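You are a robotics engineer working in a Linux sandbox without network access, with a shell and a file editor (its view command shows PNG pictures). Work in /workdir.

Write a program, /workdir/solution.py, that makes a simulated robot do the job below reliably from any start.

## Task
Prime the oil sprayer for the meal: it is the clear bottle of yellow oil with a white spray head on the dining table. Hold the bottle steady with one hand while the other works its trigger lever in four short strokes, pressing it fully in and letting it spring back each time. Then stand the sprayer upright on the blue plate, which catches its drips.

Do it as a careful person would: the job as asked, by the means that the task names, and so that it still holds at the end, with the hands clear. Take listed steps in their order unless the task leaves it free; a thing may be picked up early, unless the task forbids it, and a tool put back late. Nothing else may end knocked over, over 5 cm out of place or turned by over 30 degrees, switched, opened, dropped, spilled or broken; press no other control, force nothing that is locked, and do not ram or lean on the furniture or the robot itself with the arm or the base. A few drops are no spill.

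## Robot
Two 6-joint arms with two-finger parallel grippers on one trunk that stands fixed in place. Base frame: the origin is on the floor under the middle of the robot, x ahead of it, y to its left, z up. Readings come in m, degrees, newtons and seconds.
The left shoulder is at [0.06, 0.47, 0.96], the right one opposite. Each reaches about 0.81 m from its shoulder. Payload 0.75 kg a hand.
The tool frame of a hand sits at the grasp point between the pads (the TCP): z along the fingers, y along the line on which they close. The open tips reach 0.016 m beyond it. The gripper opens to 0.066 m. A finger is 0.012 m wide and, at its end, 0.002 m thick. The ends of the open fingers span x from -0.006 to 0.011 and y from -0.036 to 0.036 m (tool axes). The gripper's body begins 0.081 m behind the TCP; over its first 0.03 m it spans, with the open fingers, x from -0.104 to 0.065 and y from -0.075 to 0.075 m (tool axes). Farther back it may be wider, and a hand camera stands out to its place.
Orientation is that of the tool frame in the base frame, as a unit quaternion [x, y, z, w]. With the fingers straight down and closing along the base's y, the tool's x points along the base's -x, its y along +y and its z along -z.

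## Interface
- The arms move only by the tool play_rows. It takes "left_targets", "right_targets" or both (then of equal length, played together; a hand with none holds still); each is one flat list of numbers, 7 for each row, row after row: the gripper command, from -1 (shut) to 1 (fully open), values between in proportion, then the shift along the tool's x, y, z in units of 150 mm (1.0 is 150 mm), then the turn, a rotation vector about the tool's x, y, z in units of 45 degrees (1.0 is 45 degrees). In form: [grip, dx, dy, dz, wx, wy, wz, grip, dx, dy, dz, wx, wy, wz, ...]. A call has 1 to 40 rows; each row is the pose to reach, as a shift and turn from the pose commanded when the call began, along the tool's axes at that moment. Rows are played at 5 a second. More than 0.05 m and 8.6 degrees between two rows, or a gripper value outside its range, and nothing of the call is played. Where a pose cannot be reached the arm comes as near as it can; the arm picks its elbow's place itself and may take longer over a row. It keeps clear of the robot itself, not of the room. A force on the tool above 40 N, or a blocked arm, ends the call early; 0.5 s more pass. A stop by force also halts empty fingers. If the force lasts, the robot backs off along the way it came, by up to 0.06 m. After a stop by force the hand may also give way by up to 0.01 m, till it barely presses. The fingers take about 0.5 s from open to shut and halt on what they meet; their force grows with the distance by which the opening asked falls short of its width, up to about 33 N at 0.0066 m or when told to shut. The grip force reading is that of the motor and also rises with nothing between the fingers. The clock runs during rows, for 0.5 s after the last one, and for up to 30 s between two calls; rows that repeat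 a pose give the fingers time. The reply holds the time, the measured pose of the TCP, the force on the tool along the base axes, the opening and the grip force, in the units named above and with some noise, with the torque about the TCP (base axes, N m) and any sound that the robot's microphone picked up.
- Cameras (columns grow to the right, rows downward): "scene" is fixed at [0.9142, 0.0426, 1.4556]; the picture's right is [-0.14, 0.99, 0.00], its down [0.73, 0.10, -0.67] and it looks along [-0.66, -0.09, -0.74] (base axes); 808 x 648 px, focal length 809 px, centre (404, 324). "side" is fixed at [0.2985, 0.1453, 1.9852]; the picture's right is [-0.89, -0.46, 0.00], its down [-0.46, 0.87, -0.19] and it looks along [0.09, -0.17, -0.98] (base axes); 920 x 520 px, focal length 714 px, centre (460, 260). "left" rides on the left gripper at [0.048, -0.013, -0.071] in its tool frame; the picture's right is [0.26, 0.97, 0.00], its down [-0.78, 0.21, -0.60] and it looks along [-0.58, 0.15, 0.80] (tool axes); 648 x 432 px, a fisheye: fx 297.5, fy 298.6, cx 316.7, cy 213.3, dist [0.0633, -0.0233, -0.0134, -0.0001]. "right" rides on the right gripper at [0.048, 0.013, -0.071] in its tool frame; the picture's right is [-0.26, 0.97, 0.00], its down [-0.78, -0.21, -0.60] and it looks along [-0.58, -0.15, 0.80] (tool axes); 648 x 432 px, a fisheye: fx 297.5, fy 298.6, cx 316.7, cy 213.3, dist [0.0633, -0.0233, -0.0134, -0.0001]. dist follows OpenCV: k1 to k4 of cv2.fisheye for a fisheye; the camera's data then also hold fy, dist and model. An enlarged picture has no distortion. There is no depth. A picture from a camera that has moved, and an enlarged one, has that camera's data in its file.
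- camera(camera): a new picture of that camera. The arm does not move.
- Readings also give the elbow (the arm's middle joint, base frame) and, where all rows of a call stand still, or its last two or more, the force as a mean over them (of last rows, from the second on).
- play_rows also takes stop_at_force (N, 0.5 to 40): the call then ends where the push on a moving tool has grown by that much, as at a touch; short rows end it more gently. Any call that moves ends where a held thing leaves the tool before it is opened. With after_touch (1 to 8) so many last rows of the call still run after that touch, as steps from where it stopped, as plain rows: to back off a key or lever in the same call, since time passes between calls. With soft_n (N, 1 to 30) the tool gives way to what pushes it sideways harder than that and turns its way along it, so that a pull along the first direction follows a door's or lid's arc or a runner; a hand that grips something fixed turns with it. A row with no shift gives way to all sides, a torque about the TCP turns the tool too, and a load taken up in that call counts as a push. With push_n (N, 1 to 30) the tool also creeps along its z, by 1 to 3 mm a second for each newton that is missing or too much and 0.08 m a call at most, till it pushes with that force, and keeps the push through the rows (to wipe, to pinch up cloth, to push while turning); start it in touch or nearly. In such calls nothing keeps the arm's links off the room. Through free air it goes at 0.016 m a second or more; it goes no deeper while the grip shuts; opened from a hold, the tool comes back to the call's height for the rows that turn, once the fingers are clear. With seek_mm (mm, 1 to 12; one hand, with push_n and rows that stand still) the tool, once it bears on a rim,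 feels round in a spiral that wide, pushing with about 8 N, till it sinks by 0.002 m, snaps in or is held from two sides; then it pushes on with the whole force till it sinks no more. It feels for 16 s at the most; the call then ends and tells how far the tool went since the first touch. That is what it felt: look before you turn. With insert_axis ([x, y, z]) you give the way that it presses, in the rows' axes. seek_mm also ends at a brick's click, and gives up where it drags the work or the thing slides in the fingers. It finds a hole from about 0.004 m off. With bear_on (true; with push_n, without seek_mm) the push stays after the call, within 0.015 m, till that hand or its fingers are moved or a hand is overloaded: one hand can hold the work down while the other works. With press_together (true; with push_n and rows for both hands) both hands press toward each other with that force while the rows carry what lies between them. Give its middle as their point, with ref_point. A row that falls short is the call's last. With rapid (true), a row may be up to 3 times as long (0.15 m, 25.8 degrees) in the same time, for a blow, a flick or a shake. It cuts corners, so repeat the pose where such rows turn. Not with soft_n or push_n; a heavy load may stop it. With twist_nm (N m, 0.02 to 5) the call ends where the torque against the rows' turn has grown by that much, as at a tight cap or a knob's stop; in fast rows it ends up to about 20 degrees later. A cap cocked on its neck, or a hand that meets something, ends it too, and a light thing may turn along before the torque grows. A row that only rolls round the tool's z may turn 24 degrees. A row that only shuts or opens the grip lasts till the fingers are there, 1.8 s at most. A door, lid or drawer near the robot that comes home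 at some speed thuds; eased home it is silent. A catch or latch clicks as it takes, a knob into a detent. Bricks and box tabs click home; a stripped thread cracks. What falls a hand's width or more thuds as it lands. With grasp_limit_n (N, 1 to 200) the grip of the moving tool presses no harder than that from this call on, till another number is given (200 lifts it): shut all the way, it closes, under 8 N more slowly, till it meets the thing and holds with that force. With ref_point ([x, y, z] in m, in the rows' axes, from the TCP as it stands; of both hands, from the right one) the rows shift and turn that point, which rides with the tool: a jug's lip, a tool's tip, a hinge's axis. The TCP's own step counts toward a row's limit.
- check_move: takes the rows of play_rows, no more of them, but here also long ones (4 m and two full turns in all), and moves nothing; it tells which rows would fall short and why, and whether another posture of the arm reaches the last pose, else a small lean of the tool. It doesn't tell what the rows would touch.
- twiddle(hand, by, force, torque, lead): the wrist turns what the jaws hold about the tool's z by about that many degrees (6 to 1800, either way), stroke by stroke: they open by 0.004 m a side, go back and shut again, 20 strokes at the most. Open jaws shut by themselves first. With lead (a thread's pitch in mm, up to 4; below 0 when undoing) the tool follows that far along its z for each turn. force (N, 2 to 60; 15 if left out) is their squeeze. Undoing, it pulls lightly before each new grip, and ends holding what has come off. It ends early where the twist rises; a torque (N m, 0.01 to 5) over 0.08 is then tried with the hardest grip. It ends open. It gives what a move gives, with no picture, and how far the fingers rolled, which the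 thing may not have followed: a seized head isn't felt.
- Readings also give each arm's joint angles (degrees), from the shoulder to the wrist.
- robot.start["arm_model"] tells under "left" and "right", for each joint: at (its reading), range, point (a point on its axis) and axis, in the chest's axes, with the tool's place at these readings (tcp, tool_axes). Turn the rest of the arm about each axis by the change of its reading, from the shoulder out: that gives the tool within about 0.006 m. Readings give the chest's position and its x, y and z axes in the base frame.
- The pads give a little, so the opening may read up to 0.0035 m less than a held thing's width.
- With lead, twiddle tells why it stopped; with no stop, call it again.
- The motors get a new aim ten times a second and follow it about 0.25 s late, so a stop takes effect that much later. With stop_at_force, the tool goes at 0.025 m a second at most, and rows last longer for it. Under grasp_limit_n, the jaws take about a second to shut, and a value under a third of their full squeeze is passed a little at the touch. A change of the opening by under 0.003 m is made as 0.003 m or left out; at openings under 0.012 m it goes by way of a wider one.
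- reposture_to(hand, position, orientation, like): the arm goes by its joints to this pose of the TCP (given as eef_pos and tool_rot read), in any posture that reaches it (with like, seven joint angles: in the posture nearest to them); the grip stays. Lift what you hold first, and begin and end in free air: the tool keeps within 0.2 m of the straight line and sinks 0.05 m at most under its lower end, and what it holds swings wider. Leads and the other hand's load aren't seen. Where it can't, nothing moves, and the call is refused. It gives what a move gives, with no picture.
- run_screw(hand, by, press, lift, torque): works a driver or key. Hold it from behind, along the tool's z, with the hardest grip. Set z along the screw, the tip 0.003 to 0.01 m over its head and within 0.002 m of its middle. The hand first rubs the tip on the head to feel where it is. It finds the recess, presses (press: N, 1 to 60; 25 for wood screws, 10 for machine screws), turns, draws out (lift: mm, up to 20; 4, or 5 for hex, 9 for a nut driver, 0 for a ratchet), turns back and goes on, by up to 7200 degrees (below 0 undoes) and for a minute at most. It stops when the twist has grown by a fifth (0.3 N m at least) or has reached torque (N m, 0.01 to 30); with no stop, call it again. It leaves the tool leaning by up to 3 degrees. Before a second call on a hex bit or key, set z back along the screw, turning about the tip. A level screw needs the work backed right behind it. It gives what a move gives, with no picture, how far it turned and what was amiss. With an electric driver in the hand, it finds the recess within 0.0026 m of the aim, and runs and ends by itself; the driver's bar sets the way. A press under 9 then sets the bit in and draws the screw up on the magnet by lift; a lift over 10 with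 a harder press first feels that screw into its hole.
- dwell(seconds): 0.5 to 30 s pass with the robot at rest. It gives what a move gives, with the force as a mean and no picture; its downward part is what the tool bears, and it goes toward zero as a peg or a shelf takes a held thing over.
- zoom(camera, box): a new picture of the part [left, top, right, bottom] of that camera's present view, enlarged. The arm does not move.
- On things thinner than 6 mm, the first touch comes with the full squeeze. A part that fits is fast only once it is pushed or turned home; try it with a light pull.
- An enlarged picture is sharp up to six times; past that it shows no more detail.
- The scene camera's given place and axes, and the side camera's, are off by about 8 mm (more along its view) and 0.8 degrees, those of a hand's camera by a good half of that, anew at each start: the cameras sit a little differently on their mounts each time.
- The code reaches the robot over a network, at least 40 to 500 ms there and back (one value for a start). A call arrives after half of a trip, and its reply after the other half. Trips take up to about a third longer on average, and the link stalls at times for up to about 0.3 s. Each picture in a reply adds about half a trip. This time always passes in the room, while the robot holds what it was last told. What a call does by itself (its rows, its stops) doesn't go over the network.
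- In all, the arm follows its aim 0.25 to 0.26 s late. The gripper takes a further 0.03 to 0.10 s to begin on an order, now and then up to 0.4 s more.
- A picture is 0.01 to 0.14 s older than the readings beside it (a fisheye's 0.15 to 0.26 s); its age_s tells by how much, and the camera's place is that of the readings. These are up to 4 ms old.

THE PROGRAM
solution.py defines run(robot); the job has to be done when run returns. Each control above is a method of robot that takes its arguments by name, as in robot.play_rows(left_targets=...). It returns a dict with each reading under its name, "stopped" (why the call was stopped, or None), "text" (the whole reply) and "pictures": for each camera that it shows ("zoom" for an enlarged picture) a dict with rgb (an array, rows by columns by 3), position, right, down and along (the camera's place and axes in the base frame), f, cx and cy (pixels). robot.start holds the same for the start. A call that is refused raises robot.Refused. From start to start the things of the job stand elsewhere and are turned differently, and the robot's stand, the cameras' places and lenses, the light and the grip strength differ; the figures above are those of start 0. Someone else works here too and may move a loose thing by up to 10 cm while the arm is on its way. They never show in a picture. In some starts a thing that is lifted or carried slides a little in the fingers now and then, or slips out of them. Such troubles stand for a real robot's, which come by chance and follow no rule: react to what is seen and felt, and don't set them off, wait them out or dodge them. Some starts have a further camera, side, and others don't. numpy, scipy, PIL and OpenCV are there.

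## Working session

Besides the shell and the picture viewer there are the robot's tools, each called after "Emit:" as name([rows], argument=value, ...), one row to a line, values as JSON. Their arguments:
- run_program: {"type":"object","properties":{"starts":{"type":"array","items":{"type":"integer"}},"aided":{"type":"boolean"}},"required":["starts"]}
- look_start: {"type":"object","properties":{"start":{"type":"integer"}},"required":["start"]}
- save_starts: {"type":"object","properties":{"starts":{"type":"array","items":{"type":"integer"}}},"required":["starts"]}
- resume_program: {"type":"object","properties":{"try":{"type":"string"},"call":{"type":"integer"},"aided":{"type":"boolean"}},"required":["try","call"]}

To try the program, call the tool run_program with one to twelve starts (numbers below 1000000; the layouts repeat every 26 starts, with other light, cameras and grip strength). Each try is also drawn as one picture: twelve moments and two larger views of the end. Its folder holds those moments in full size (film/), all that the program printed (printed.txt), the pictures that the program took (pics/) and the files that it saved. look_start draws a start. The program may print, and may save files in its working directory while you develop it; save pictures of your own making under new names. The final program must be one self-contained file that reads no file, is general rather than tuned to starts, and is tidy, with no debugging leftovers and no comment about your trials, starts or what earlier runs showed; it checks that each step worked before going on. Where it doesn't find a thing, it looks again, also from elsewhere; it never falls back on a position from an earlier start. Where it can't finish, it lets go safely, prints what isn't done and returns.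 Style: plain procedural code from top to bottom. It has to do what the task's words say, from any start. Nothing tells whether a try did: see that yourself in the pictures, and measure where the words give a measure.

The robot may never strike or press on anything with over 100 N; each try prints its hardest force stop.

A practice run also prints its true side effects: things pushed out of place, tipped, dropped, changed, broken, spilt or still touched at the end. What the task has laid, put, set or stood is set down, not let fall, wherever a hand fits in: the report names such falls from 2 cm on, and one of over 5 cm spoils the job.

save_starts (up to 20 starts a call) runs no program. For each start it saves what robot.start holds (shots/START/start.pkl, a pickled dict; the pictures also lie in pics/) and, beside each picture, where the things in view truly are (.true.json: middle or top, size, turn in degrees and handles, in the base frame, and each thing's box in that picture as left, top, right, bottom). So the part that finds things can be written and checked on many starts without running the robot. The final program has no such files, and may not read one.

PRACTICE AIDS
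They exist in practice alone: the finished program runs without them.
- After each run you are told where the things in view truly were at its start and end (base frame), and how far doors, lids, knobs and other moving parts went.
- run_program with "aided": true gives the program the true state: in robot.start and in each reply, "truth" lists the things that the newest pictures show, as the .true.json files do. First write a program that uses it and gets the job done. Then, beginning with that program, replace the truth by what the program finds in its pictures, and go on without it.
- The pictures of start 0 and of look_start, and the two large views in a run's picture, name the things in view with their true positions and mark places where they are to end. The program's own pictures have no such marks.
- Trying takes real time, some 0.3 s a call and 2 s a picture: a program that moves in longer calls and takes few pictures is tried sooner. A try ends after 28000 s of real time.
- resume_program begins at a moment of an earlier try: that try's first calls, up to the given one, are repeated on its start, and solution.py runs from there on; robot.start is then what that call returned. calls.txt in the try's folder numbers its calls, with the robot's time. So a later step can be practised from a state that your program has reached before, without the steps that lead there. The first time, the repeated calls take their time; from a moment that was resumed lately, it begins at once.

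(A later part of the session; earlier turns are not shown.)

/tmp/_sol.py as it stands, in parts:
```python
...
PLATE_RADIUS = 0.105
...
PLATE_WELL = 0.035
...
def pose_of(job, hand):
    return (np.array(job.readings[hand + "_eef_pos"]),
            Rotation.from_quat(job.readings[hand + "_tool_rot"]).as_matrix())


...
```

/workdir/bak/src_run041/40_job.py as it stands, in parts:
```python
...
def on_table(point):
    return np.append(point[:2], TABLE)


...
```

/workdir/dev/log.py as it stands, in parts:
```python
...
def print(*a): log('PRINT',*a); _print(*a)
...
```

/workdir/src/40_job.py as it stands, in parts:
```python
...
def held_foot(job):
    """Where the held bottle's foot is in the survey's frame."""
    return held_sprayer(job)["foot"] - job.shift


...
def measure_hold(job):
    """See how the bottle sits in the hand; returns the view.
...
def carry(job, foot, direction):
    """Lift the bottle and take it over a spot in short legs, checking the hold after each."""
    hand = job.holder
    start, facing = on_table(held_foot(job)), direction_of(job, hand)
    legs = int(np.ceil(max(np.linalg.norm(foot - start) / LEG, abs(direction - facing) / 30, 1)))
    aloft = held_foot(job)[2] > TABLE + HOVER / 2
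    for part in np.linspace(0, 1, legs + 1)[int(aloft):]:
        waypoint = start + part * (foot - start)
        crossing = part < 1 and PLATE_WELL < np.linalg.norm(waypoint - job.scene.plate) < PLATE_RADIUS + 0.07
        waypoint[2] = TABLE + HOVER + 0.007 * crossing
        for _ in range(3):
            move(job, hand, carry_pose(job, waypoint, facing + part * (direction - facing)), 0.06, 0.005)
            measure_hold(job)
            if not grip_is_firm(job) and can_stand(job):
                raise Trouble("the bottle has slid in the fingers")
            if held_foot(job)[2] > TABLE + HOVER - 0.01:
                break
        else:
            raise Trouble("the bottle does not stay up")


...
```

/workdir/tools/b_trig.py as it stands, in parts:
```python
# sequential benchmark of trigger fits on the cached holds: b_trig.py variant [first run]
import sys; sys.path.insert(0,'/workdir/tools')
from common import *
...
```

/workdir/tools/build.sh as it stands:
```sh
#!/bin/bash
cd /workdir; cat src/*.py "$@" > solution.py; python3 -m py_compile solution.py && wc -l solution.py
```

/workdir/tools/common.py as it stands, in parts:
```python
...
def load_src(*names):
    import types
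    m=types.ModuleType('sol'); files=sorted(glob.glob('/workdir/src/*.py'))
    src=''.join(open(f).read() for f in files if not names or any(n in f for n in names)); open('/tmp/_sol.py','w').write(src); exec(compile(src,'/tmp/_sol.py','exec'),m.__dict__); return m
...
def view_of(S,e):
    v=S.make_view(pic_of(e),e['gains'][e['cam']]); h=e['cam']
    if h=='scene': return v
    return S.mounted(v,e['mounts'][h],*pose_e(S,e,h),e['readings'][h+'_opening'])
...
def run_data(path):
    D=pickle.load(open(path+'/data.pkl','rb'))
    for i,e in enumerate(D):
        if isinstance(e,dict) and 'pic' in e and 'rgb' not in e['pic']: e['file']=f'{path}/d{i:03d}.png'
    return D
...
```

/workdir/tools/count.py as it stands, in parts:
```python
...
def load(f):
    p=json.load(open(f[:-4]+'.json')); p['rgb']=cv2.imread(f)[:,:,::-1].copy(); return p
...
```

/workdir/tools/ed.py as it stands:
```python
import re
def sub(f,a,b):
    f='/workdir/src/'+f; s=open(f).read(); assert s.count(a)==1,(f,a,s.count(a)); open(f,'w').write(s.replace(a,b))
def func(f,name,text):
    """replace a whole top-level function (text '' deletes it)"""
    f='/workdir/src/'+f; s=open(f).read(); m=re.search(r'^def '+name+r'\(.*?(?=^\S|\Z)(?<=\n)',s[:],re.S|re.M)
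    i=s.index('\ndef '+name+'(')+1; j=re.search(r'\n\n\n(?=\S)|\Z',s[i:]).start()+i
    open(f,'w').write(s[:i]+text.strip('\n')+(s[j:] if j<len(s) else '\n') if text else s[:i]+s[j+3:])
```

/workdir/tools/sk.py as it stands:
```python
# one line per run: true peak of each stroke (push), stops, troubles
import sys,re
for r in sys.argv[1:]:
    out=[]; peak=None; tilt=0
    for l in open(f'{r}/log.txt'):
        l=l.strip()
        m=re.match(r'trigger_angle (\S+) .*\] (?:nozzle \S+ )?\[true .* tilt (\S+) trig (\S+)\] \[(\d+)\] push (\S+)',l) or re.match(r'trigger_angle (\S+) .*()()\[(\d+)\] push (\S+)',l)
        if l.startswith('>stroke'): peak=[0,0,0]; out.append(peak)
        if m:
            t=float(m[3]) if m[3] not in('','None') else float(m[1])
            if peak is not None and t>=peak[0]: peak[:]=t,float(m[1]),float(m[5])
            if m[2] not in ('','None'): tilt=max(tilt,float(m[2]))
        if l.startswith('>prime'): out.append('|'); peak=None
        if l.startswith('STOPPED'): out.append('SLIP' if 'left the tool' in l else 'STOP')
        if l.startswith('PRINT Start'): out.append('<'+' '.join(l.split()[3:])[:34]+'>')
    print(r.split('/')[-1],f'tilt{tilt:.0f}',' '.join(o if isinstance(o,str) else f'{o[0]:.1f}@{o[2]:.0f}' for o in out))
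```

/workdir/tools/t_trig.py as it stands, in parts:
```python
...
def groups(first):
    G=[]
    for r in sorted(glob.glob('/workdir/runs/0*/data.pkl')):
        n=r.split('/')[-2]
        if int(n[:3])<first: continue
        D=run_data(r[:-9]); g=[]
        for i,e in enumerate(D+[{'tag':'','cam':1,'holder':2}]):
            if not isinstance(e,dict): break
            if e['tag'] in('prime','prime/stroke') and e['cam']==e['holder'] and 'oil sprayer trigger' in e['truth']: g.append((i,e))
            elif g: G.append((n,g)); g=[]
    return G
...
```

View /workdir/runs/068_start651/film.png

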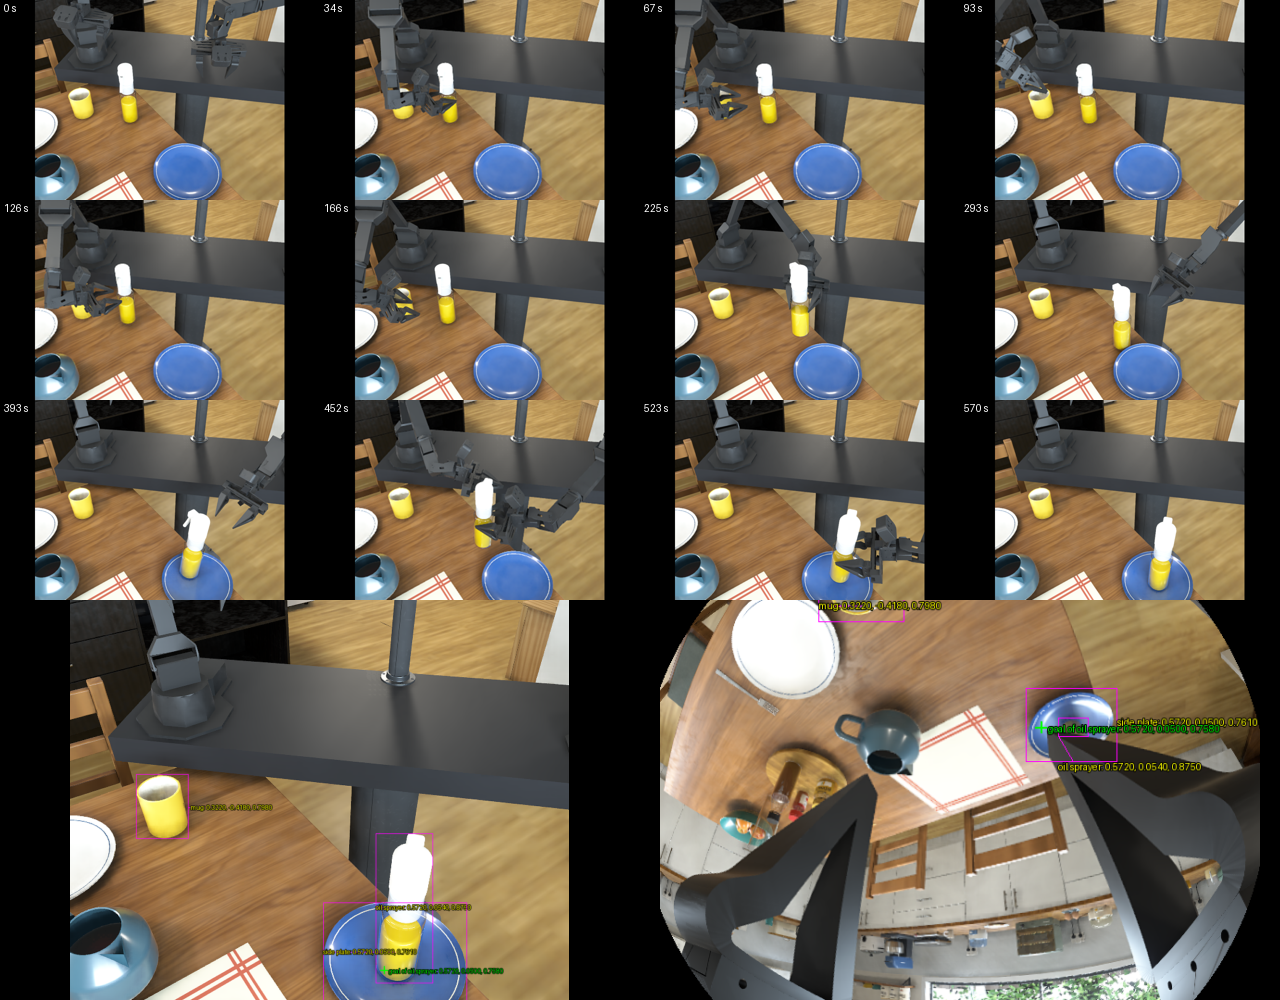

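```bash
cd /workdir && awk '/#18[0-9]|#19[0-9]/{p=1} p{print} /#25[0-9]/{if(p&&n++>1)exit}' runs/068_start651/log.txt | cut -c1-260 | grep -v "^ *search_\|^ *travel" | head -120
```

```text
>grasp #185 left -45
  fit [81] foot [ 0.4327 -0.066   0.7544] lean [ 0.7 -0.2] nz -0.0 q [0.82, 0.55, 1.59]
  fit [81] foot [ 0.4156 -0.0694  0.7334] lean [-2.1 -0.3] nz -0.0 q [0.47, 0.39, 1.52]
  has_moved False
  fit [82] foot [ 0.448  -0.0748  0.7532] lean [-2.6 -2. ] nz -136.0 q [0.68, 0.67, 1.57]
  drive l [ 0.388 -0.023  0.862] F[0 0 1] o0.0661 err [ 1.3 -0.4 -2.5] [0.1 0.2 0.2] t298.5 [true (0.445,-0.078,0.750) nz -138 tilt 0 trig -0.0]
  fit [83] foot [ 0.4475 -0.0727  0.7511] lean [-2.3 -2.8] nz -136.0 q [0.72, 0.44, 1.37]
  drive l [ 0.42  -0.054  0.861] F[-1  3  1] o0.0661 err [ 0.8  0.6 -2.4] [0.2 0.1 0.3] t301.6 [true (0.445,-0.078,0.750) nz -138 tilt 0 trig -0.0]
  fit [84] foot [ 0.4489 -0.0723  0.7504] lean [-2.9 -2.7] nz -136.0 q [0.67, 0.46, 1.38]
  drive l [ 0.442 -0.078  0.862] F[-2  2 -1] o0.0661 err [-1.3 -0.6 -0.1] [ 0.   0.1 -0.2] t304.7 [true (0.445,-0.078,0.750) nz -138 tilt 0 trig -0.0]
  fit [85] foot [ 0.4494 -0.0712  0.7498] lean [-2.7 -3.3] nz -136.1 q [0.57, 0.71, 1.13]
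  set_grip l [ 0.443 -0.077  0.862] F[-1  4  0] o0.0578 [true (0.444,-0.078,0.750) nz -138 tilt 0 trig -0.0]
  fit [86] foot [ 0.4484 -0.0713  0.7498] lean [-2.7 -3.4] nz -140.0 q [0.63, 0.74, 1.19]
  hold grip point in tool [ 0.4 -0.4  0.8] axis [-55.5  -0.6 -14.3] nozzle -94.7 z0.750 [true (0.444,-0.078,0.750) nz -138 tilt 0 trig -0.0]
<grasp grip point in tool [ 0.4 -0.4  0.8] axis [-55.5  -0.6 -14.3] nozzle -94.7 shift [ 0.02  -0.005 -0.   ] [true (0.444,-0.078,0.750) nz -138 tilt 0 trig -0.0]
>draw_in #197
>carry #197 [0.513 0.044 0.75 ] -85.0
  STOPPED play_rows stopped in row 7 (left hand): the held thing left the tool; the commanded pose is now the measured one | t: 310.5
left_eef_pos: [0.4485, -0.0721, 0.911]
left_tool_rot: [0.295, 0.727, -0.234, 0.574]
left_force: [-0.5, 0.8, -0.1]
left_wrist_torque: [-0.22, -0.4, 0.04]
left_opening: 0.0434
left_gripper_force: 33.0
left_joint angles: [58.5, 41.4, 0.0, 87.5, 30.1, -28.3, -23.5]
left_elbow: [0.1871, 0.2628, 
  drive l [ 0.448 -0.072  0.911] F[0 1 0] o0.0434 err [ 0.3 -1.5  3.6] [-0.3 -1.2 -0.3] t310.5 [true (0.448,-0.073,0.750) nz -135 tilt 2 trig -0.0]
PRINT Starting again: a move of the left hand was stopped: stopped in row 7 (left hand): the held thing left the tool; the commanded pose is now the measured one
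>stand #198
  >carry #198 [0.528 0.03  0.75 ] -45
    drive l [ 0.477 -0.046  0.913] F[-7  4  1] o0.0428 err [-6.6 -6.4  5.4] [-1.3  0.5 -0.4] t313.0 [true (0.474,-0.047,0.749) nz -135 tilt 6 trig -0.0]
    drive l [ 0.479 -0.044  0.913] F[-6  1  1] o0.0428 err [-4.3 -4.3  5.4] [-0.9  0.1 -0.4] t314.8 [true (0.476,-0.045,0.749) nz -135 tilt 6 trig -0.0]
    drive l [ 0.484 -0.04   0.912] F[-5  0  1] o0.0428 err [ 0.3 -0.7  5.1] [-0.2 -0.3  0.1] t316.8 [true (0.481,-0.041,0.749) nz -135 tilt 5 trig -0.0]
    drive l [ 0.484 -0.04   0.912] F[-7  3  4] o0.0428 err [1.2 0.  5.1] [-0.  -0.8 -0.2] t318.7 [true (0.482,-0.040,0.749) nz -135 tilt 5 trig -0.0]
    drive l [ 0.485 -0.039  0.912] F[-5 -2  6] o0.0428 err [1.5 0.8 4.9] [-0.2 -0.8  0.1] t320.5 [true (0.482,-0.040,0.749) nz -135 tilt 5 trig -0.0]
    fit [87] foot [ 0.4815 -0.0383  0.752 ] lean [ 1.  -0.3] nz -139.5 q [0.89, 0.46, 1.09]
    fit [87] foot [ 0.4854 -0.0391  0.7506] lean [-0.2 -0.1] nz -139.5 q [0.89, 0.46, 1.01]
    fit [87] foot [ 0.4813 -0.0352  0.7536] lean [ 1.2 -1.3] nz -139.5 q [0.74, 0.44, 0.75]
    hold grip point in tool [47.2 -0.6 10.6] axis [-55.9   0.2 -12.7] nozzle -95.0 z0.752 [true (0.482,-0.040,0.749) nz -135 tilt 5 trig -0.0]
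    drive l [ 0.487 -0.034  0.92 ] F[-1  1 -9] o0.0428 err [  2.9   5.9 -34.8] [3.3 2.3 0.5] t324.4 [true (0.484,-0.034,0.757) nz -134 tilt 4 trig -0.0]
    drive l [ 0.488 -0.037  0.964] F[-1 -2 -6] o0.0428 err [3.7 3.8 8.3] [-0.3 -0.9  0.1] t326.8 [true (0.488,-0.038,0.801) nz -135 tilt 4 trig -0.0]
    drive l [ 0.485 -0.04   0.965] F[ 2 -3 -2] o0.0428 err [1.5 0.8 9.7] [-0.4 -0.6  0.4] t328.6 [true (0.485,-0.041,0.802) nz -135 tilt 5 trig -0.0]
    drive l [ 0.483 -0.04   0.958] F[-2  0 -4] o0.0428 err [-1.1  0.2  2.5] [-0.1 -0.1 -0.5] t330.4 [true (0.482,-0.041,0.795) nz -135 tilt 4 trig -0.0]
    fit [88] foot [ 0.489  -0.0451  0.7963] lean [-2.2  1.7] nz -140.1 q [0.95, 0.46, 1.08]
    fit [88] foot [ 0.489  -0.0451  0.7963] lean [-2.2  1.7] nz -140.1 q [0.95, 0.46, 1.08]
    fit [88] foot [ 0.4858 -0.0424  0.7992] lean [-1.1  0.9] nz -140.1 q [0.72, 0.43, 0.7]
    hold grip point in tool [47.8  0.1 13.2] axis [-55.2  -0.1 -15.2] nozzle -94.9 z0.796 [true (0.482,-0.041,0.795) nz -135 tilt 4 trig -0.0]
    drive l [ 0.519 -0.005  0.951] F[ 4 -5 -7] o0.0428 err [ 2.7  2.2 -5.7] [0.1 0.4 0.4] t334.4 [true (0.517,-0.005,0.787) nz -134 tilt 5 trig -0.0]
    drive l [ 0.517 -0.006  0.954] F[ 5 -7 -6] o0.0428 err [ 1.3  1.5 -2.9] [0.1 0.1 0.4] t336.2 [true (0.516,-0.006,0.790) nz -134 tilt 5 trig -0.0]
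    fit [89] foot [ 0.517  -0.0057  0.7919] lean [ 0.1 -0.2] nz -139.5 q [0.96, 0.44, 1.07]
    fit [89] foot [ 0.517  -0.0057  0.7918] lean [ 0.1 -0.2] nz -139.5 q [0.96, 0.44, 1.07]
    fit [89] foot [ 0.5099 -0.0028  0.7932] lean [ 2.  -0.5] nz -139.4 q [0.79, 0.35, 0.75]
    hold grip point in tool [47.9  0.  13.2] axis [-55.2  -0.2 -15.2] nozzle -94.9 z0.792 [true (0.515,-0.006,0.790) nz -134 tilt 5 trig -0.0]
    drive l [0.548 0.026 0.954] F[ 2 -3 -3] o0.0428 err [-0.8  0.3  4.5] [ 0.1 -0.3 -0.4] t340.0 [true (0.547,0.027,0.791) nz -135 tilt 4 trig -0.0]
    fit [90] foot [0.548  0.0265 0.7925] lean [-0.2 -0.3] nz -140.5 q [0.95, 0.41, 1.05]
    fit [90] foot [0.548  0.0265 0.7925] lean [-0.2 -0.3] nz -140.5 q [0.95, 0.43, 1.06]
    fit [90] foot [0.5455 0.0304 0.7953] lean [ 0.7 -1.5] nz -140.5 q [0.76, 0.38, 0.73]
    hold grip point in tool [47.7  0.  12.9] axis [-55.3  -0.2 -15. ] nozzle -94.9 z0.793 [true (0.547,0.027,0.791) nz -135 tilt 4 trig -0.0]
  >straighten #214
    fit [91] foot [0.5479 0.0265 0.7925] lean [-0.2 -0.3] nz -140.5 q [0.95, 0.44, 1.06]
    fit [91] foot [0.548  0.0265 0.7925] lean [-0.2 -0.2] nz -140.5 q [0.95, 0.44, 1.06]
    fit [91] foot [0.5456 0.0304 0.7953] lean [ 0.7 -1.5] nz -140.5 q [0.78, 0.38, 0.74]
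    hold grip point in tool [47.7  0.  12.9] axis [-55.3  -0.2 -15.1] nozzle -94.9 z0.793 [true (0.547,0.028,0.791) nz -135 tilt 4 trig -0.0]
  >set_down #215
    drive l [0.548 0.027 0.948] F[ 0 -2 -4] o0.0428 err [0.8 0.9 3.6] [-0.5 -0.3  0.3] t344.9 [true (0.548,0.028,0.785) nz -135 tilt 4 trig -0.0]
    drive l [0.547 0.027 0.934] F[ 0  0 -3] o0.0428 err [-0.2  1.6 -0.2] [0.2 0.2 0.3] t347.3 [true (0.547,0.029,0.770) nz -135 tilt 4 trig -0.0]
    drive l [0.548 0.026 0.928] F[ 3 -2 -4] o0.0428 err [-0.1 -0.2  3.7] [ 0.1 -0.1  0. ] t349.4 [true (0.547,0.028,0.765) nz -135 tilt 4 trig -0.0]
    drive l [0.548 0.026 0.919] F[-1  4 -3] o0.0428 err [0.5 0.6 4.9] [-0.9 -0.3  0.2] t351.6 [true (0.547,0.027,0.756) nz -135 tilt 4 trig -0.0]
    drive l [0.55  0.024 0.919] F[ 6 -4  1] o0.0428 err [ 2.  -1.8 14.9] [-1.1 -0.9 -0.2] t354.0 [true (0.549,0.026,0.756) nz -135 tilt 4 trig -0.0]
    drive l [0.552 0.026 0.918] F[-8  8  4] o0.0428 err [ 4.1 -0.1 23.7] [-1.7 -1.5  0.3] t357.4 [true (0.551,0.027,0.754) nz -135 tilt 5 trig -0.0]
  fit [92] foot [0.5535 0.0259 0.7554] lean [-0.3  0.1] nz -140.2 q [0.96, 0.49, 1.05]
  fit [92] foot [0.5546 0.0256 0.7551] lean [-0.6  0.2] nz -140.1 q [0.96, 0.45, 1.05]
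  fit [92] foot [0.5521 0.0255 0.7617] lean [ 0.6 -0.5] nz -140.2 q [0.61, 0.36, 0.73]
  hold grip point in tool [48.8  1.2 12. ] axis [-55.8  -0.1 -13.2] nozzle -95.0 z0.756 [true (0.551,0.027,0.754) nz -135 tilt 5 trig -0.0]
  set_grip l [0.552 0.026 0.918] F[-3  2 -2] o0.0659 [true (0.550,0.028,0.754) nz -134 tilt 4 trig -0.0]
  fit [93] foot [0.5534 0.0265 0.7553] lean [-0.6  0.1] nz -140.1 q [0.96, 0.47, 1.05]
  fit [93] foot [0.5434 0.0336 0.7574] lean [ 2.1 -2.1] nz -140.2 q [0.78, 0.44, 0.81]
>release #225 left
  drive l [0.535 0.044 0.914] F[ 2 -2 -4] o0.0659 err [ 0.3  0.6 -3.2] [0.2 0.2 0.1] t364.4 [true (0.546,0.032,0.755) nz -134 tilt 4 trig -0.0]
  fit [94] foot [0.5519 0.0255 0.7561] lean [-2.1  2.1] nz -140.2 q [0.95, 0.53, 1.22]
  fit [94] foot [0.54   0.0324 0.7568] lean [1.1 0.2] nz -140.2 q [0.74, 0.62, 0.79]
  drive l [0.516 0.061 0.914] F[ 1 -1 -2] o0.0659 err [-0.6 -1.  -0. ] [-0.1 -0.1  0.1] t367.4 [true (0.546,0.032,0.755) nz -134 tilt 4 trig -0.0]
  fit [95] foot [0.5524 0.0244 0.7567] lean [-2.3  2.5] nz -140.2 q [0.68, 0.54, 1.39]
  fit [95] foot [0.5397 0.0306 0.7581] lean [1.3 0.7] nz -140.2 q [0.69, 0.52, 0.79]
  drive l [0.498 0.078 0.915] F[ 1 -1 -4] o0.0659 err [-0.8 -0.5  0.5] [-0.1  0.3 -0.2] t370.4 [true (0.546,0.032,0.755) nz -134 tilt 4 trig -0.0]
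  fit [96] foot [0.5551 0.0216 0.7566] lean [-3.3  3.2] nz -140.2 q [0.72, 0.61, 1.33]
  fit [96] foot [0.534  0.0341 0.7571] lean [ 2.5 -0.2] nz -140.2 q [0.6, 0.57, 0.72]
  drive l [0.48  0.096 0.916] F[-1  2 -1] o0.0659 err [0.  0.6 1. ] [ 0.1 -0.4 -0.1] t373.4 [true (0.546,0.032,0.755) nz -134 tilt 4 trig -0.0]
  fit [97] foot [0.5537 0.0216 0.7576] lean [-3.   3.1] nz -140.2 q [0.76, 0.59, 1.36]
  fit [97] foot [0.5386 0.0312 0.7588] lean [1.5 0.3] nz -140.2 q [0.77, 0.56, 0.75]
>rise #233 left
<rise [true (0.546,0.032,0.755) nz -134 tilt 4 trig -0.0]
>survey #234
<survey foot [0.523 0.033 0.755] nz -132 plate [0.555 0.062 0.75 ] obst 82 [true (0.546,0.032,0.755) nz -134 tilt 4 trig -0.0]
plan_grasp namespace(hand='left', approach=(-40), foot=array([ 0.44753754, -0.0637071 ,  0.75      ]), direction=(-100.0), final=True)
>grasp #243 left -40
  fit [103] foot [0.5152 0.0334 0.7437] lean [1.7 4. ] nz -0.0 q [0.54, 0.39, 1.31]
  has_moved False
  fit [104] foot [0.5506 0.0191 0.7622] lean [-1.9  2.9] nz -132.0 q [0.66, 0.66, 1.49]
  drive l [0.485 0.076 0.867] F[-3  1 -2] o0.0659 err [-0.4 -0.4 -2.4] [ 0.5  0.1 -0.3] t398.2 [true (0.546,0.032,0.755) nz -134 tilt 4 trig -0.0]
  fit [105] foot [0.5422 0.0282 0.7584] lean [0.2 0.8] nz -132.0 q [0.66, 0.63, 1.41]
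  drive l [0.518 0.052 0.868] F[ 5 -5 -1] o0.0659 err [ 0.6  1.2 -1.8] [-0.2 -0.1 -0.2] t401.3 [true (0.546,0.032,0.755) nz -134 tilt 4 trig -0.0]
  fit [106] foot [0.5428 0.0288 0.7578] lean [0.1 0.7] nz -132.1 q [0.66, 0.54, 1.3]
  drive l [0.544 0.033 0.865] F[-1  0 -1] o0.0659 err [ 0.7  3.2 -5.1] [0.3 0.5 0.6] t404.4 [true (0.546,0.032,0.755) nz -134 tilt 4 trig -0.0]
  drive l [0.543 0.03  0.869] F[ 2 -1  0] o0.0659 err [ 0.1 -0.7 -1.1] [-0.1 -0.1 -0.1] t406.4 [true (0.546,0.032,0.755) nz -134 tilt 4 trig -0.0]
  fit [107] foot [0.5446 0.0295 0.7572] lean [-0.   0.1] nz -132.1 q [0.59, 0.6, 1.14]
  set_grip l [0.544 0.031 0.868] F[ 4 -2  1] o0.0578 [true (0.546,0.032,0.755) nz -134 tilt 4 trig -0.0]
  fit [108] foot [0.5446 0.0295 0.7572] lean [-0.2  0.1] nz -136.0 q [0.62, 0.64, 1.19]
  hold grip point in tool [-1.5 -0.2  0.6] axis [-55.4  -0.7 -14.8] nozzle -95.5 z0.755 [true (0.546,0.032,0.755) nz -134 tilt 4 trig -0.0]
<grasp grip point in tool [-1.5 -0.2  0.6] axis [-55.4  -0.7 -14.8] nozzle -95.5 shift [ 0.022 -0.004  0.002] [true (0.546,0.032,0.755) nz -134 tilt 4 trig -0.0]
>draw_in #256
>carry #256 [ 0.448 -0.064  0.75 ] -100.0
  drive l [0.544 0.03  0.901] F[ 3 -1 -7] o0.0578 err [-0.1 -0.  -6.8] [0.5 0.4 0.2] t411.6 [true (0.546,0.031,0.788) nz -134 tilt 4 trig -0.0]
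  drive l [0.543 0.028 0.907] F[ 0 -2 -7] o0.0578 err [-1.2 -1.8 -0.7] [-0.  -0.2 -0.2] t413.4 [true (0.545,0.030,0.794) nz -134 tilt 4 trig -0.0]
  fit [109] foot [0.545  0.0275 0.7967] lean [-0.5  0. ] nz -136.3 q [0.72, 0.6, 1.22]
  hold grip point in tool [-2.   0.1  1.2] axis [-55.3  -0.9 -15. ] nozzle -95.4 z0.795 [true (0.545,0.030,0.794) nz -134 tilt 4 trig -0.0]
  drive l [ 0.518 -0.002  0.913] F[ 6 -4 -4] o0.0572 err [-0.9 -0.3  5.8] [-0.2 -0.4  0. ] t417.9 [true (0.522,0.001,0.801) nz -151 tilt 4 trig -0.0]
  drive l [ 0.516 -0.002  0.909] F[ 0  0 -4] o0.0572 err [-2.6 -1.1  1.3] [ 0.   0.  -0.5] t419.7 [true (0.521,0.001,0.797) nz -152 tilt 4 trig -0.0]
  fit [110] foot [ 0.5127 -0.0016  0.7975] lean [ 1.  -0.1] nz -156.5 q [0.7, 0.73, 1.2]
  hold grip point in tool [-0.2 -0.7 -1.4] axis [-55.4  -0.  -14.5] nozzle -95.6 z0.795 [true (0.521,0.001,0.797) nz -152 tilt 4 trig -0.0]
```

```bash
cd /workdir && cat > tools/shifted.py <<'EOF'
# things other than the sprayer that moved during logged aided runs
import sys; sys.path.insert(0,'/workdir/tools')
from common import *
n=0
for r in sorted(glob.glob('/workdir/runs/0*/data.pkl')):
    name=r.split('/')[-2]
    if int(name[:3])<int(sys.argv[1]): continue
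    first={}; seen={}; n+=1
    for i,e in enumerate(pickle.load(open(r,'rb'))):
        for k,t in e['truth'].items():
            if 'sprayer' in k or 'centre' not in t: continue
            d=np.linalg.norm(np.subtract(t['centre'],first.setdefault(k,t['centre'])))
            if d>seen.get(k,0)+0.004: print(name,k,f'{d*1e3:.0f} mm',i,e['n'],e['tag']); seen[k]=d
print(n,'runs')
EOF
python3 tools/shifted.py 43; grep -n "can_stand" src/*.py
```

```text
050_start127 mug 14 mm 5 11 grasp
050_start127 mug 71 mm 6 13 grasp
050_start127 mug 82 mm 9 19 grasp
052_start198 tea jug 8 mm 64 133 grasp
055_start0 side plate 10 mm 81 178 stand
055_start18 side plate 24 mm 115 244 stand
055_start4 side plate 9 mm 87 205 stand
055_start4 side plate 21 mm 130 299 stand
055_start4 side plate 29 mm 150 343 release
055_start7 side plate 20 mm 111 246 stand
055_start7 side plate 29 mm 140 319 release
055_start7 side plate 40 mm 149 339 release
068_start651 side plate 35 mm 87 204 stand/carry
068_start651 side plate 43 mm 88 209 stand/carry
204 runs
src/40_job.py:203:    job.plumb = sprayer["axes"][:, 2] if can_stand(job) else UP, direction
src/40_job.py:220:def can_stand(job, shift=0, margin=0.0):
src/40_job.py:231:        if not (overburdened(job, hand) and can_stand(job, inward) and grip_is_firm(job)):
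src/40_job.py:251:            if not grip_is_firm(job) and can_stand(job):
src/40_job.py:380:    if not can_stand(job, margin=0.012):
```

```bash
cd /workdir && python3 - <<'EOF'
import sys; sys.path.insert(0,'tools')
from ed import *
J='40_job.py'
func(J,'can_stand','''
def can_stand(job, shift=0, margin=0.0):
    """Whether there is level ground under the held bottle, or so far beside it, and not the plate's slope or rim."""
    foot = on_table(held_foot(job) + shift)
    away = np.linalg.norm(foot - job.scene.plate)
    stood_there = away > PLATE_RADIUS and np.linalg.norm(foot - job.scene.foot) < 0.012
    return stood_there or not PLATE_WELL - margin < away < PLATE_RADIUS + 0.04
''')
sub(J,'''    """Lift the bottle and take it over a spot in short legs, checking the hold after each."""
    hand = job.holder
''','''    """Lift the bottle and take it over a spot in short legs, checking the hold before and after each."""
    hand = job.holder
    measure_hold(job)
''')
EOF
sed -n '/^def carry(/,/^def sight_held/p' src/40_job.py; sed -n '/^def stand(/,/^def release/p' src/40_job.py
```

```text
def carry(job, foot, direction):
    """Lift the bottle and take it over a spot in short legs, checking the hold before and after each."""
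    hand = job.holder
    measure_hold(job)
    start, facing = on_table(held_foot(job)), direction_of(job, hand)
    legs = int(np.ceil(max(np.linalg.norm(foot - start) / LEG, abs(direction - facing) / 30, 1)))
    aloft = held_foot(job)[2] > TABLE + HOVER / 2
    for part in np.linspace(0, 1, legs + 1)[int(aloft):]:
        waypoint = start + part * (foot - start)
        crossing = part < 1 and PLATE_WELL < np.linalg.norm(waypoint - job.scene.plate) < PLATE_RADIUS + 0.07
        waypoint[2] = TABLE + HOVER + 0.007 * crossing
        for _ in range(3):
            move(job, hand, carry_pose(job, waypoint, facing + part * (direction - facing)), 0.06, 0.005)
            measure_hold(job)
            if not grip_is_firm(job) and can_stand(job):
                raise Trouble("the bottle has slid in the fingers")
            if held_foot(job)[2] > TABLE + HOVER - 0.01:
                break
        else:
            raise Trouble("the bottle does not stay up")


def sight_held(job):
def stand(job):
    """Stand the held bottle on level ground, take the pressure off it and open the hand; returns it as seen then."""
    hand = job.holder
    if not can_stand(job, margin=0.012):
        with suppress(Trouble):
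            bring_over_plate(job)
    if job.readings[hand + "_opening"] > HEAD_RADIUS:
        with suppress(Trouble):
            straighten(job)
        set_down(job)
    with suppress(Trouble):
        measure_hold(job)
    sprayer = held_sprayer(job)
    job.holder, job.scene.nozzle = None, azimuth(sprayer["axes"][:, 0])
    settle(job, hand)
    set_grip(job, hand, 1)
    return watch(job, hand, sprayer)


def release(job, hand, sprayer):
```

```bash
cd /workdir && bash tools/build.sh dev/log.py && cp -r src bak/src_run069
```

```text
1695 solution.py
```

Emit:
run_program(starts=[651,660,661,662,663,664,665,666,667,668,669,670], aided=true)

```text
start 651: the program ran to its end; ended at 311 s after 190 calls; force stops 0; side effects: none; picture: runs/069_start651/film.png
truly, at the start (base frame, m): oil sprayer middle [0.343, -0.22, 0.87], turned 175.0 degrees; oil sprayer trigger middle [0.38, -0.224, 0.943], turned to -0.0 degrees (shut 0.0, open 20.0); side plate middle [0.544, 0.019, 0.761], turned 130.0 degrees; mug middle [0.322, -0.418, 0.798], turned -155.0 degrees; tea jug middle [0.653, -0.378, 0.807], turned -115.0 degrees; dinner plate middle [0.481, -0.58, 0.761], turned 45.0 degrees
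truly, at the end (base frame, m): oil sprayer middle [0.54, 0.013, 0.875], turned 8.0 degrees; oil sprayer trigger middle [0.503, 0.008, 0.948], turned to -0.0 degrees (shut 0.0, open 20.0); side plate middle [0.544, 0.019, 0.761], turned 130.0 degrees; mug middle [0.322, -0.418, 0.798], turned -155.0 degrees
truly, parts that move: oil sprayer trigger turns from 0 (shut) to 20 (open) degrees: -0 at the start, -0 to 20 on the way, -0 at the end
The sprayer is primed and stands on the blue plate.

start 660: the program ran to its end; ended at 314 s after 163 calls; force stops 0; side effects: none; picture: runs/069_start660/film.png
truly, at the start (base frame, m): oil sprayer middle [0.545, -0.19, 0.87], turned -142.0 degrees; oil sprayer trigger middle [0.575, -0.167, 0.943], turned to -0.0 degrees (shut 0.0, open 20.0); side plate middle [0.483, -0.018, 0.761], turned -91.0 degrees; mug middle [0.624, -0.367, 0.798], turned -110.0 degrees
truly, at the end (base frame, m): oil sprayer middle [0.478, -0.017, 0.875], turned -5.0 degrees; oil sprayer trigger middle [0.441, -0.013, 0.948], turned to -0.0 degrees (shut 0.0, open 20.0); side plate middle [0.483, -0.018, 0.761], turned -91.0 degrees
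truly, parts that move: oil sprayer trigger turns from 0 (shut) to 20 (open) degrees: -0 at the start, -0 to 20 on the way, -0 at the end
The sprayer is primed and stands on the blue plate.

start 661: the program ran to its end; ended at 271 s after 168 calls; force stops 0; side effects: none; picture: runs/069_start661/film.png
truly, at the start (base frame, m): oil sprayer middle [0.536, -0.176, 0.87], turned -169.0 degrees; oil sprayer trigger middle [0.573, -0.169, 0.943], turned to -0.0 degrees (shut 0.0, open 20.0); side plate middle [0.478, 0.054, 0.761], turned -90.0 degrees; mug middle [0.624, -0.367, 0.798], turned -110.0 degrees
truly, at the end (base frame, m): oil sprayer middle [0.487, 0.056, 0.875], turned 177.0 degrees; oil sprayer trigger middle [0.524, 0.054, 0.948], turned to -0.0 degrees (shut 0.0, open 20.0); side plate middle [0.478, 0.054, 0.761], turned -90.0 degrees
truly, parts that move: oil sprayer trigger turns from 0 (shut) to 20 (open) degrees: -0 at the start, -0 to 20 on the way, -0 at the end
The sprayer is primed and stands on the blue plate.

start 662: the program ran to its end; ended at 282 s after 170 calls; force stops 0; side effects: none; picture: runs/069_start662/film.png
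truly, at the start (base frame, m): oil sprayer middle [0.594, -0.167, 0.87], turned -135.0 degrees; oil sprayer trigger middle [0.62, -0.14, 0.943], turned to -0.0 degrees (shut 0.0, open 20.0); side plate middle [0.51, 0.07, 0.761], turned 90.0 degrees
truly, at the end (base frame, m): oil sprayer middle [0.518, 0.07, 0.875], turned -30.0 degrees; oil sprayer trigger middle [0.485, 0.089, 0.948], turned to -0.0 degrees (shut 0.0, open 20.0); side plate middle [0.51, 0.07, 0.761], turned 90.0 degrees
truly, parts that move: oil sprayer trigger turns from 0 (shut) to 20 (open) degrees: -0 at the start, -0 to 20 on the way, -0 at the end
Starting again: the bottle has slid in the fingers
Starting again: the bottle has slid in the fingers
The sprayer is primed and stands on the blue plate.

start 663: the program ran to its end; ended at 290 s after 135 calls; force stops 0; side effects: none; picture: runs/069_start663/film.png
truly, at the start (base frame, m): oil sprayer middle [0.514, -0.03, 0.87], turned 62.0 degrees; oil sprayer trigger middle [0.497, -0.064, 0.943], turned to -0.0 degrees (shut 0.0, open 20.0); side plate middle [0.49, 0.236, 0.761], turned -7.0 degrees
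truly, at the end (base frame, m): oil sprayer middle [0.491, 0.231, 0.875], turned 10.0 degrees; oil sprayer trigger middle [0.454, 0.224, 0.948], turned to -0.0 degrees (shut 0.0, open 20.0); side plate middle [0.49, 0.236, 0.761], turned -7.0 degrees
truly, parts that move: oil sprayer trigger turns from 0 (shut) to 20 (open) degrees: -0 at the start, -0 to 20 on the way, -0 at the end
The sprayer is primed and stands on the blue plate.

start 664: the program ran to its end; ended at 381 s after 193 calls; force stops 0; side effects: none; picture: runs/069_start664/film.png
truly, at the start (base frame, m): oil sprayer middle [0.607, -0.189, 0.87], turned 118.0 degrees; oil sprayer trigger middle [0.625, -0.221, 0.943], turned to -0.0 degrees (shut 0.0, open 20.0); side plate middle [0.478, 0.019, 0.761], turned 88.0 degrees
truly, at the end (base frame, m): oil sprayer middle [0.482, 0.005, 0.875], turned 178.0 degrees; oil sprayer trigger middle [0.519, 0.004, 0.948], turned to -0.0 degrees (shut 0.0, open 20.0); side plate middle [0.478, 0.019, 0.761], turned 88.0 degrees
truly, parts that move: oil sprayer trigger turns from 0 (shut) to 20 (open) degrees: -0 at the start, -0 to 20 on the way, -0 at the end
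Starting again: the bottle has slid in the fingers
The sprayer is primed and stands on the blue plate.

start 665: the program ran to its end; ended at 366 s after 176 calls; force stops 0; side effects: none; picture: runs/069_start665/film.png
truly, at the start (base frame, m): oil sprayer middle [0.543, -0.187, 0.87], turned 145.0 degrees; oil sprayer trigger middle [0.574, -0.209, 0.943], turned to -0.0 degrees (shut 0.0, open 20.0); side plate middle [0.56, 0.07, 0.761], turned 90.0 degrees
truly, at the end (base frame, m): oil sprayer middle [0.559, 0.066, 0.875], turned -32.0 degrees; oil sprayer trigger middle [0.528, 0.085, 0.948], turned to -0.0 degrees (shut 0.0, open 20.0); side plate middle [0.56, 0.07, 0.761], turned 90.0 degrees
truly, parts that move: oil sprayer trigger turns from 0 (shut) to 20 (open) degrees: -0 at the start, -0 to 20 on the way, -0 at the end
The sprayer is primed and stands on the blue plate.

start 666: the program ran to its end; ended at 365 s after 186 calls; force stops 0; side effects: none; picture: runs/069_start666/film.png
truly, at the start (base frame, m): oil sprayer middle [0.341, -0.148, 0.87], turned -23.0 degrees; oil sprayer trigger middle [0.307, -0.134, 0.943], turned to -0.0 degrees (shut 0.0, open 20.0); side plate middle [0.52, -0.055, 0.761], turned 132.0 degrees; mug middle [0.322, -0.418, 0.798], turned -155.0 degrees
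truly, at the end (base frame, m): oil sprayer middle [0.518, -0.059, 0.875], turned -11.0 degrees; oil sprayer trigger middle [0.481, -0.052, 0.948], turned to -0.0 degrees (shut 0.0, open 20.0); side plate middle [0.52, -0.055, 0.761], turned 132.0 degrees; mug middle [0.322, -0.418, 0.798], turned -155.0 degrees
truly, parts that move: oil sprayer trigger turns from 0 (shut) to 20 (open) degrees: -0 at the start, -0 to 20 on the way, -0 at the end
The sprayer is primed and stands on the blue plate.

start 667: the program ran to its end; ended at 316 s after 183 calls; force stops 0; side effects: none; picture: runs/069_start667/film.png
truly, at the start (base frame, m): oil sprayer middle [0.526, -0.168, 0.87], turned 101.0 degrees; oil sprayer trigger middle [0.533, -0.205, 0.943], turned to -0.0 degrees (shut 0.0, open 20.0); side plate middle [0.525, 0.064, 0.761], turned 0.0 degrees; mug middle [0.674, -0.367, 0.798], turned -110.0 degrees
truly, at the end (base frame, m): oil sprayer middle [0.525, 0.069, 0.875], turned -26.0 degrees; oil sprayer trigger middle [0.491, 0.085, 0.948], turned to -0.0 degrees (shut 0.0, open 20.0); side plate middle [0.525, 0.064, 0.761], turned 0.0 degrees
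truly, parts that move: oil sprayer trigger turns from 0 (shut) to 20 (open) degrees: -0 at the start, -0 to 20 on the way, -0 at the end
The sprayer is primed and stands on the blue plate.

start 668: the program ran to its end; ended at 312 s after 185 calls; force stops 0; side effects: none; picture: runs/069_start668/film.png
truly, at the start (base frame, m): oil sprayer middle [0.468, -0.111, 0.87], turned -94.0 degrees; oil sprayer trigger middle [0.471, -0.074, 0.943], turned to -0.0 degrees (shut 0.0, open 20.0); side plate middle [0.48, 0.164, 0.761], turned -179.0 degrees; mug middle [0.624, -0.317, 0.798], turned -110.0 degrees
truly, at the end (base frame, m): oil sprayer middle [0.497, 0.163, 0.875], turned -177.0 degrees; oil sprayer trigger middle [0.535, 0.165, 0.948], turned to -0.0 degrees (shut 0.0, open 20.0); side plate middle [0.48, 0.164, 0.761], turned -179.0 degrees
truly, parts that move: oil sprayer trigger turns from 0 (shut) to 20 (open) degrees: -0 at the start, -0 to 20 on the way, -0 at the end
The sprayer is primed and stands on the blue plate.

start 669: the program ran to its end; ended at 312 s after 170 calls; force stops 0; side effects: none; picture: runs/069_start669/film.png
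truly, at the start (base frame, m): oil sprayer middle [0.34, -0.162, 0.87], turned -117.0 degrees; oil sprayer trigger middle [0.357, -0.128, 0.943], turned to -0.0 degrees (shut 0.0, open 20.0); side plate middle [0.552, -0.028, 0.761], turned 45.0 degrees; mug middle [0.323, -0.418, 0.798], turned -155.0 degrees
truly, at the end (base frame, m): oil sprayer middle [0.549, -0.027, 0.875], turned -144.0 degrees; oil sprayer trigger middle [0.579, -0.005, 0.948], turned to -0.0 degrees (shut 0.0, open 20.0); side plate middle [0.552, -0.028, 0.761], turned 45.0 degrees; mug middle [0.323, -0.418, 0.798], turned -155.0 degrees
truly, parts that move: oil sprayer trigger turns from 0 (shut) to 20 (open) degrees: -0 at the start, -0 to 20 on the way, -0 at the end
The sprayer is primed and stands on the blue plate.

start 670: the program ran to its end; ended at 334 s after 195 calls; force stops 0; side effects: none; picture: runs/069_start670/film.png
truly, at the start (base frame, m): oil sprayer middle [0.366, -0.145, 0.87], turned 93.0 degrees; oil sprayer trigger middle [0.367, -0.182, 0.943], turned to -0.0 degrees (shut 0.0, open 20.0); side plate middle [0.552, -0.028, 0.761], turned 45.0 degrees; mug middle [0.322, -0.418, 0.798], turned -155.0 degrees; tea jug middle [0.653, -0.378, 0.807], turned -115.0 degrees
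truly, at the end (base frame, m): oil sprayer middle [0.548, -0.026, 0.875], turned -13.0 degrees; oil sprayer trigger middle [0.511, -0.017, 0.948], turned to -0.0 degrees (shut 0.0, open 20.0); side plate middle [0.552, -0.028, 0.761], turned 45.0 degrees; mug middle [0.322, -0.418, 0.798], turned -155.0 degrees
truly, parts that move: oil sprayer trigger turns from 0 (shut) to 20 (open) degrees: -0 at the start, -0 to 20 on the way, -0 at the end; table turntable top turns from 0 (shut) to 360 (open) degrees: -0 at the start, -0 to -0 on the way, -0 at the end
The sprayer is primed and stands on the blue plate.
```

```bash
cd /workdir && python3 tools/sk.py runs/069_* && python3 tools/shifted.py 69 && python3 - <<'EOF'
import sys; sys.path.insert(0,'tools')
from common import *
from types import SimpleNamespace as N
S=load_src(); D=run_data('runs/068_start651')
e=D[87]   # first picture after the slip, hold still as before it
def job(readings): return N(held=e['held'],holder='left',readings=readings,shift=np.array([.02,-.005,0]),
    scene=N(foot=np.array([.4284,-.0663,.75]),plate=np.array([.528,.03,.75])))
j=job({'left_eef_pos':[0.4485,-0.0721,0.911],'left_tool_rot':[0.295,0.727,-0.234,0.574],'left_opening':.0434})
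print('at the slip: foot',S.held_foot(j).round(3),'can stand',S.can_stand(j,margin=.012))
j=job(e['readings']); v=view_of(S,e); S.look=lambda *a:v; moves=[]
def mv(job,h,goal,*a): moves.append(goal[0]-S.pose_of(job,h)[0]); raise StopIteration
S.move=mv; j.plumb=S.UP,-45
try: S.carry(j,j.scene.plate,-45)
except StopIteration: print('first move of a carry with the stale hold (mm):',(moves[0]*1e3).round())
EOF
```

```text
069_start651 tilt4 | 20.0@18 20.0@18 20.0@18 20.0@18
069_start660 tilt3 | 20.0@12 19.8@12 20.0@12 20.0@12
069_start661 tilt11 | 20.0@20 20.0@20 20.0@20 20.0@20
069_start662 tilt4 <the bottle has slid in the fingers> | 20.0@18 20.0@18 20.0@18 20.0@18 <the bottle has slid in the fingers>
069_start663 tilt7 | 20.0@24 20.0@24 20.0@24 20.0@24
069_start664 tilt13 | 20.0@20 20.0@20 20.0@20 <the bottle has slid in the fingers> | 20.0@18
069_start665 tilt10 | 20.0@8 20.0@8 20.0@8 20.0@8
069_start666 tilt8 | 19.7@12 20.0@12 20.0@12 20.0@12
069_start667 tilt2 | 20.0@18 20.0@18 20.0@18 20.0@18
069_start668 tilt6 | 20.0@16 20.0@12 20.0@12 20.0@12
069_start669 tilt10 | 20.0@18 20.0@16 20.0@16 20.0@16
069_start670 tilt3 | 19.9@16 20.0@16 20.0@16 20.0@16
12 runs
at the slip: foot [ 0.431 -0.069  0.798] can stand True
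first move of a carry with the stale hold (mm): [-3.  1. 43.]
```

```bash
cd /workdir && bash tools/build.sh && python3 tools/unused.py; awk 'length>120' solution.py | wc -l; grep -n "truth\|open(\|pickle\|import \|#" solution.py; cp solution.py bak/solution_run070.py; cat tools/count.py
```

```text
1604 solution.py
unused global run
attrs never read set()
long lines []
blank runs []
0
10:from contextlib import suppress
11:from types import SimpleNamespace
13:import cv2
14:import numpy as np
15:from scipy.ndimage import gaussian_filter1d, map_coordinates, maximum_filter1d
16:from scipy.spatial.transform import Rotation
18:# The table and the plate. A bottle stands level within PLATE_WELL of the plate's middle.
27:# The sprayer, in its own frame: z up from its foot, x along the nozzle.
38:# Grades of agreement between the sprayer's shape and a picture.
42:# The robot. Its joints are soft: SAG and SLACK are the leads that weight and friction call for, GIVE that per N m.
62:# Looking: joint angles from which a hand's camera overlooks the table, and its place before a close approach.
68:# Holding and carrying the bottle.
84:# Pressing the trigger.
94:# When to give up.
103:# ---------------------------------------------------------------- geometry
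167:# ---------------------------------------------------------------- pictures
306:# ---------------------------------------------------------------- the hand cameras
345:# ---------------------------------------------------------------- finding the sprayer
599:# ---------------------------------------------------------------- finding the plate, the obstacles and bare table
639:# ---------------------------------------------------------------- the arms
836:# ---------------------------------------------------------------- planning
982:# ---------------------------------------------------------------- surveying the table
1060:# ---------------------------------------------------------------- holding the bottle
1432:# ---------------------------------------------------------------- working the trigger
1550:# ---------------------------------------------------------------- the job
# trigger angles in the holder's pictures of a finished try (no log needed); also a strip of crops -> /tmp/strip_<run>.png
import sys,glob,json,os,numpy as np,cv2
from multiprocessing import Pool
S={}; exec(open('/workdir/bak/solution_run062.py').read(),S); globals().update({k:v for k,v in S.items() if not k.startswith('__') and k!='run'})
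def load(f):
    p=json.load(open(f[:-4]+'.json')); p['rgb']=cv2.imread(f)[:,:,::-1].copy(); return p
def tool_of(p,h):
    s=SIDE[h]; A=np.array([[.26*s,.97,0],[-.78,.21*s,-.6],[-.58,.15*s,.8]]); u,_,v=np.linalg.svd(A); A=u@v
    T=np.array([p['right'],p['down'],p['along']]).T@A; u,_,v=np.linalg.svd(T); T=u@v
    return np.array(p['position'])-T@[.048,-.013*s,-.071],T
def one(r):
    fs=sorted(f for f in glob.glob(r+'/pics/*.png') if not os.path.basename(f).startswith('000'))
    fs.sort(key=lambda f:int(os.path.basename(f).split('_')[0]))
    cam=lambda f:f[:-4].split('_')[-1]; pos=lambda f:np.array(json.load(open(f[:-4]+'.json'))['position'])
    groups=[]
    for i,f in enumerate(fs):
        if groups and cam(f)==cam(groups[-1][0]) and np.linalg.norm(pos(f)-pos(groups[-1][0]))<0.035: groups[-1].append(f)
        else: groups.append([f])
    out=[];crops=[]
    for g in groups:
        h=cam(g[0]); k=fs.index(g[0])
        if h not in SIDE or len(g)<2 or k<2 or cam(fs[k-1])!=OTHER[h] or cam(fs[k-2])=='scene': continue
        p0=load(f'{r}/pics/000_{h}.png'); gains=colour_gains(p0['rgb']); mount=calibrate_mount(make_view(p0,gains),*tool_of(p0,h),0.066)
        pose=None; seq=[]
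        for f in g:
            p=load(f); tcp,T=tool_of(p,h); v=mounted(make_view(p,gains),mount,tcp,T,0.058)
            d=azimuth(T[:,2])
            if pose is None: starts=[upright(tcp-0.112*UP,d+k) for k in (-102,-90,-78,78,90,102)]
            else: starts=[dict(foot=tcp+T@held[0],axes=T@held[1],pressed=0.0)]+[upright(tcp-0.112*UP,azimuth((T@held[1])[:,0])+k) for k in (-7,7)]
            pose=max((fit_trigger(v,fit_sprayer(v,x,(0.01,0.01,0.03),14)) for x in starts),key=merit); held=((pose['foot']-tcp)@T,T.T@pose['axes']); seq.append(pose['pressed'])
            c=project(v,pose['foot']+pose['axes']@[0.035,0,0.195]).astype(int); im=cv2.copyMakeBorder(p['rgb'][:,:,::-1],80,80,80,80,cv2.BORDER_CONSTANT)
            c=np.clip(c,0,[647,431]); im=cv2.resize(im[c[1]:c[1]+160,c[0]+15:c[0]+145],(91,112),interpolation=cv2.INTER_AREA); cv2.putText(im,f'{seq[-1]:.0f}',(2,12),0,0.45,(0,0,255),1); crops.append(im)
        out.append(seq)
    n=0; down=False
    for a in sum(out,[]):
        if a>17.4 and not down: n+=1; down=True
        if a<7: down=False
    if crops: cv2.imwrite(f'/tmp/strip_{os.path.basename(r)}.png',np.hstack(crops))
    return f"{os.path.basename(r)} strokes {n} | "+' | '.join(' '.join(f'{a:.0f}' for a in s) for s in out)
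if __name__=='__main__':
    with Pool(2) as P:
        for l in P.imap(one,sys.argv[1:]): print(l,flush=True)
```

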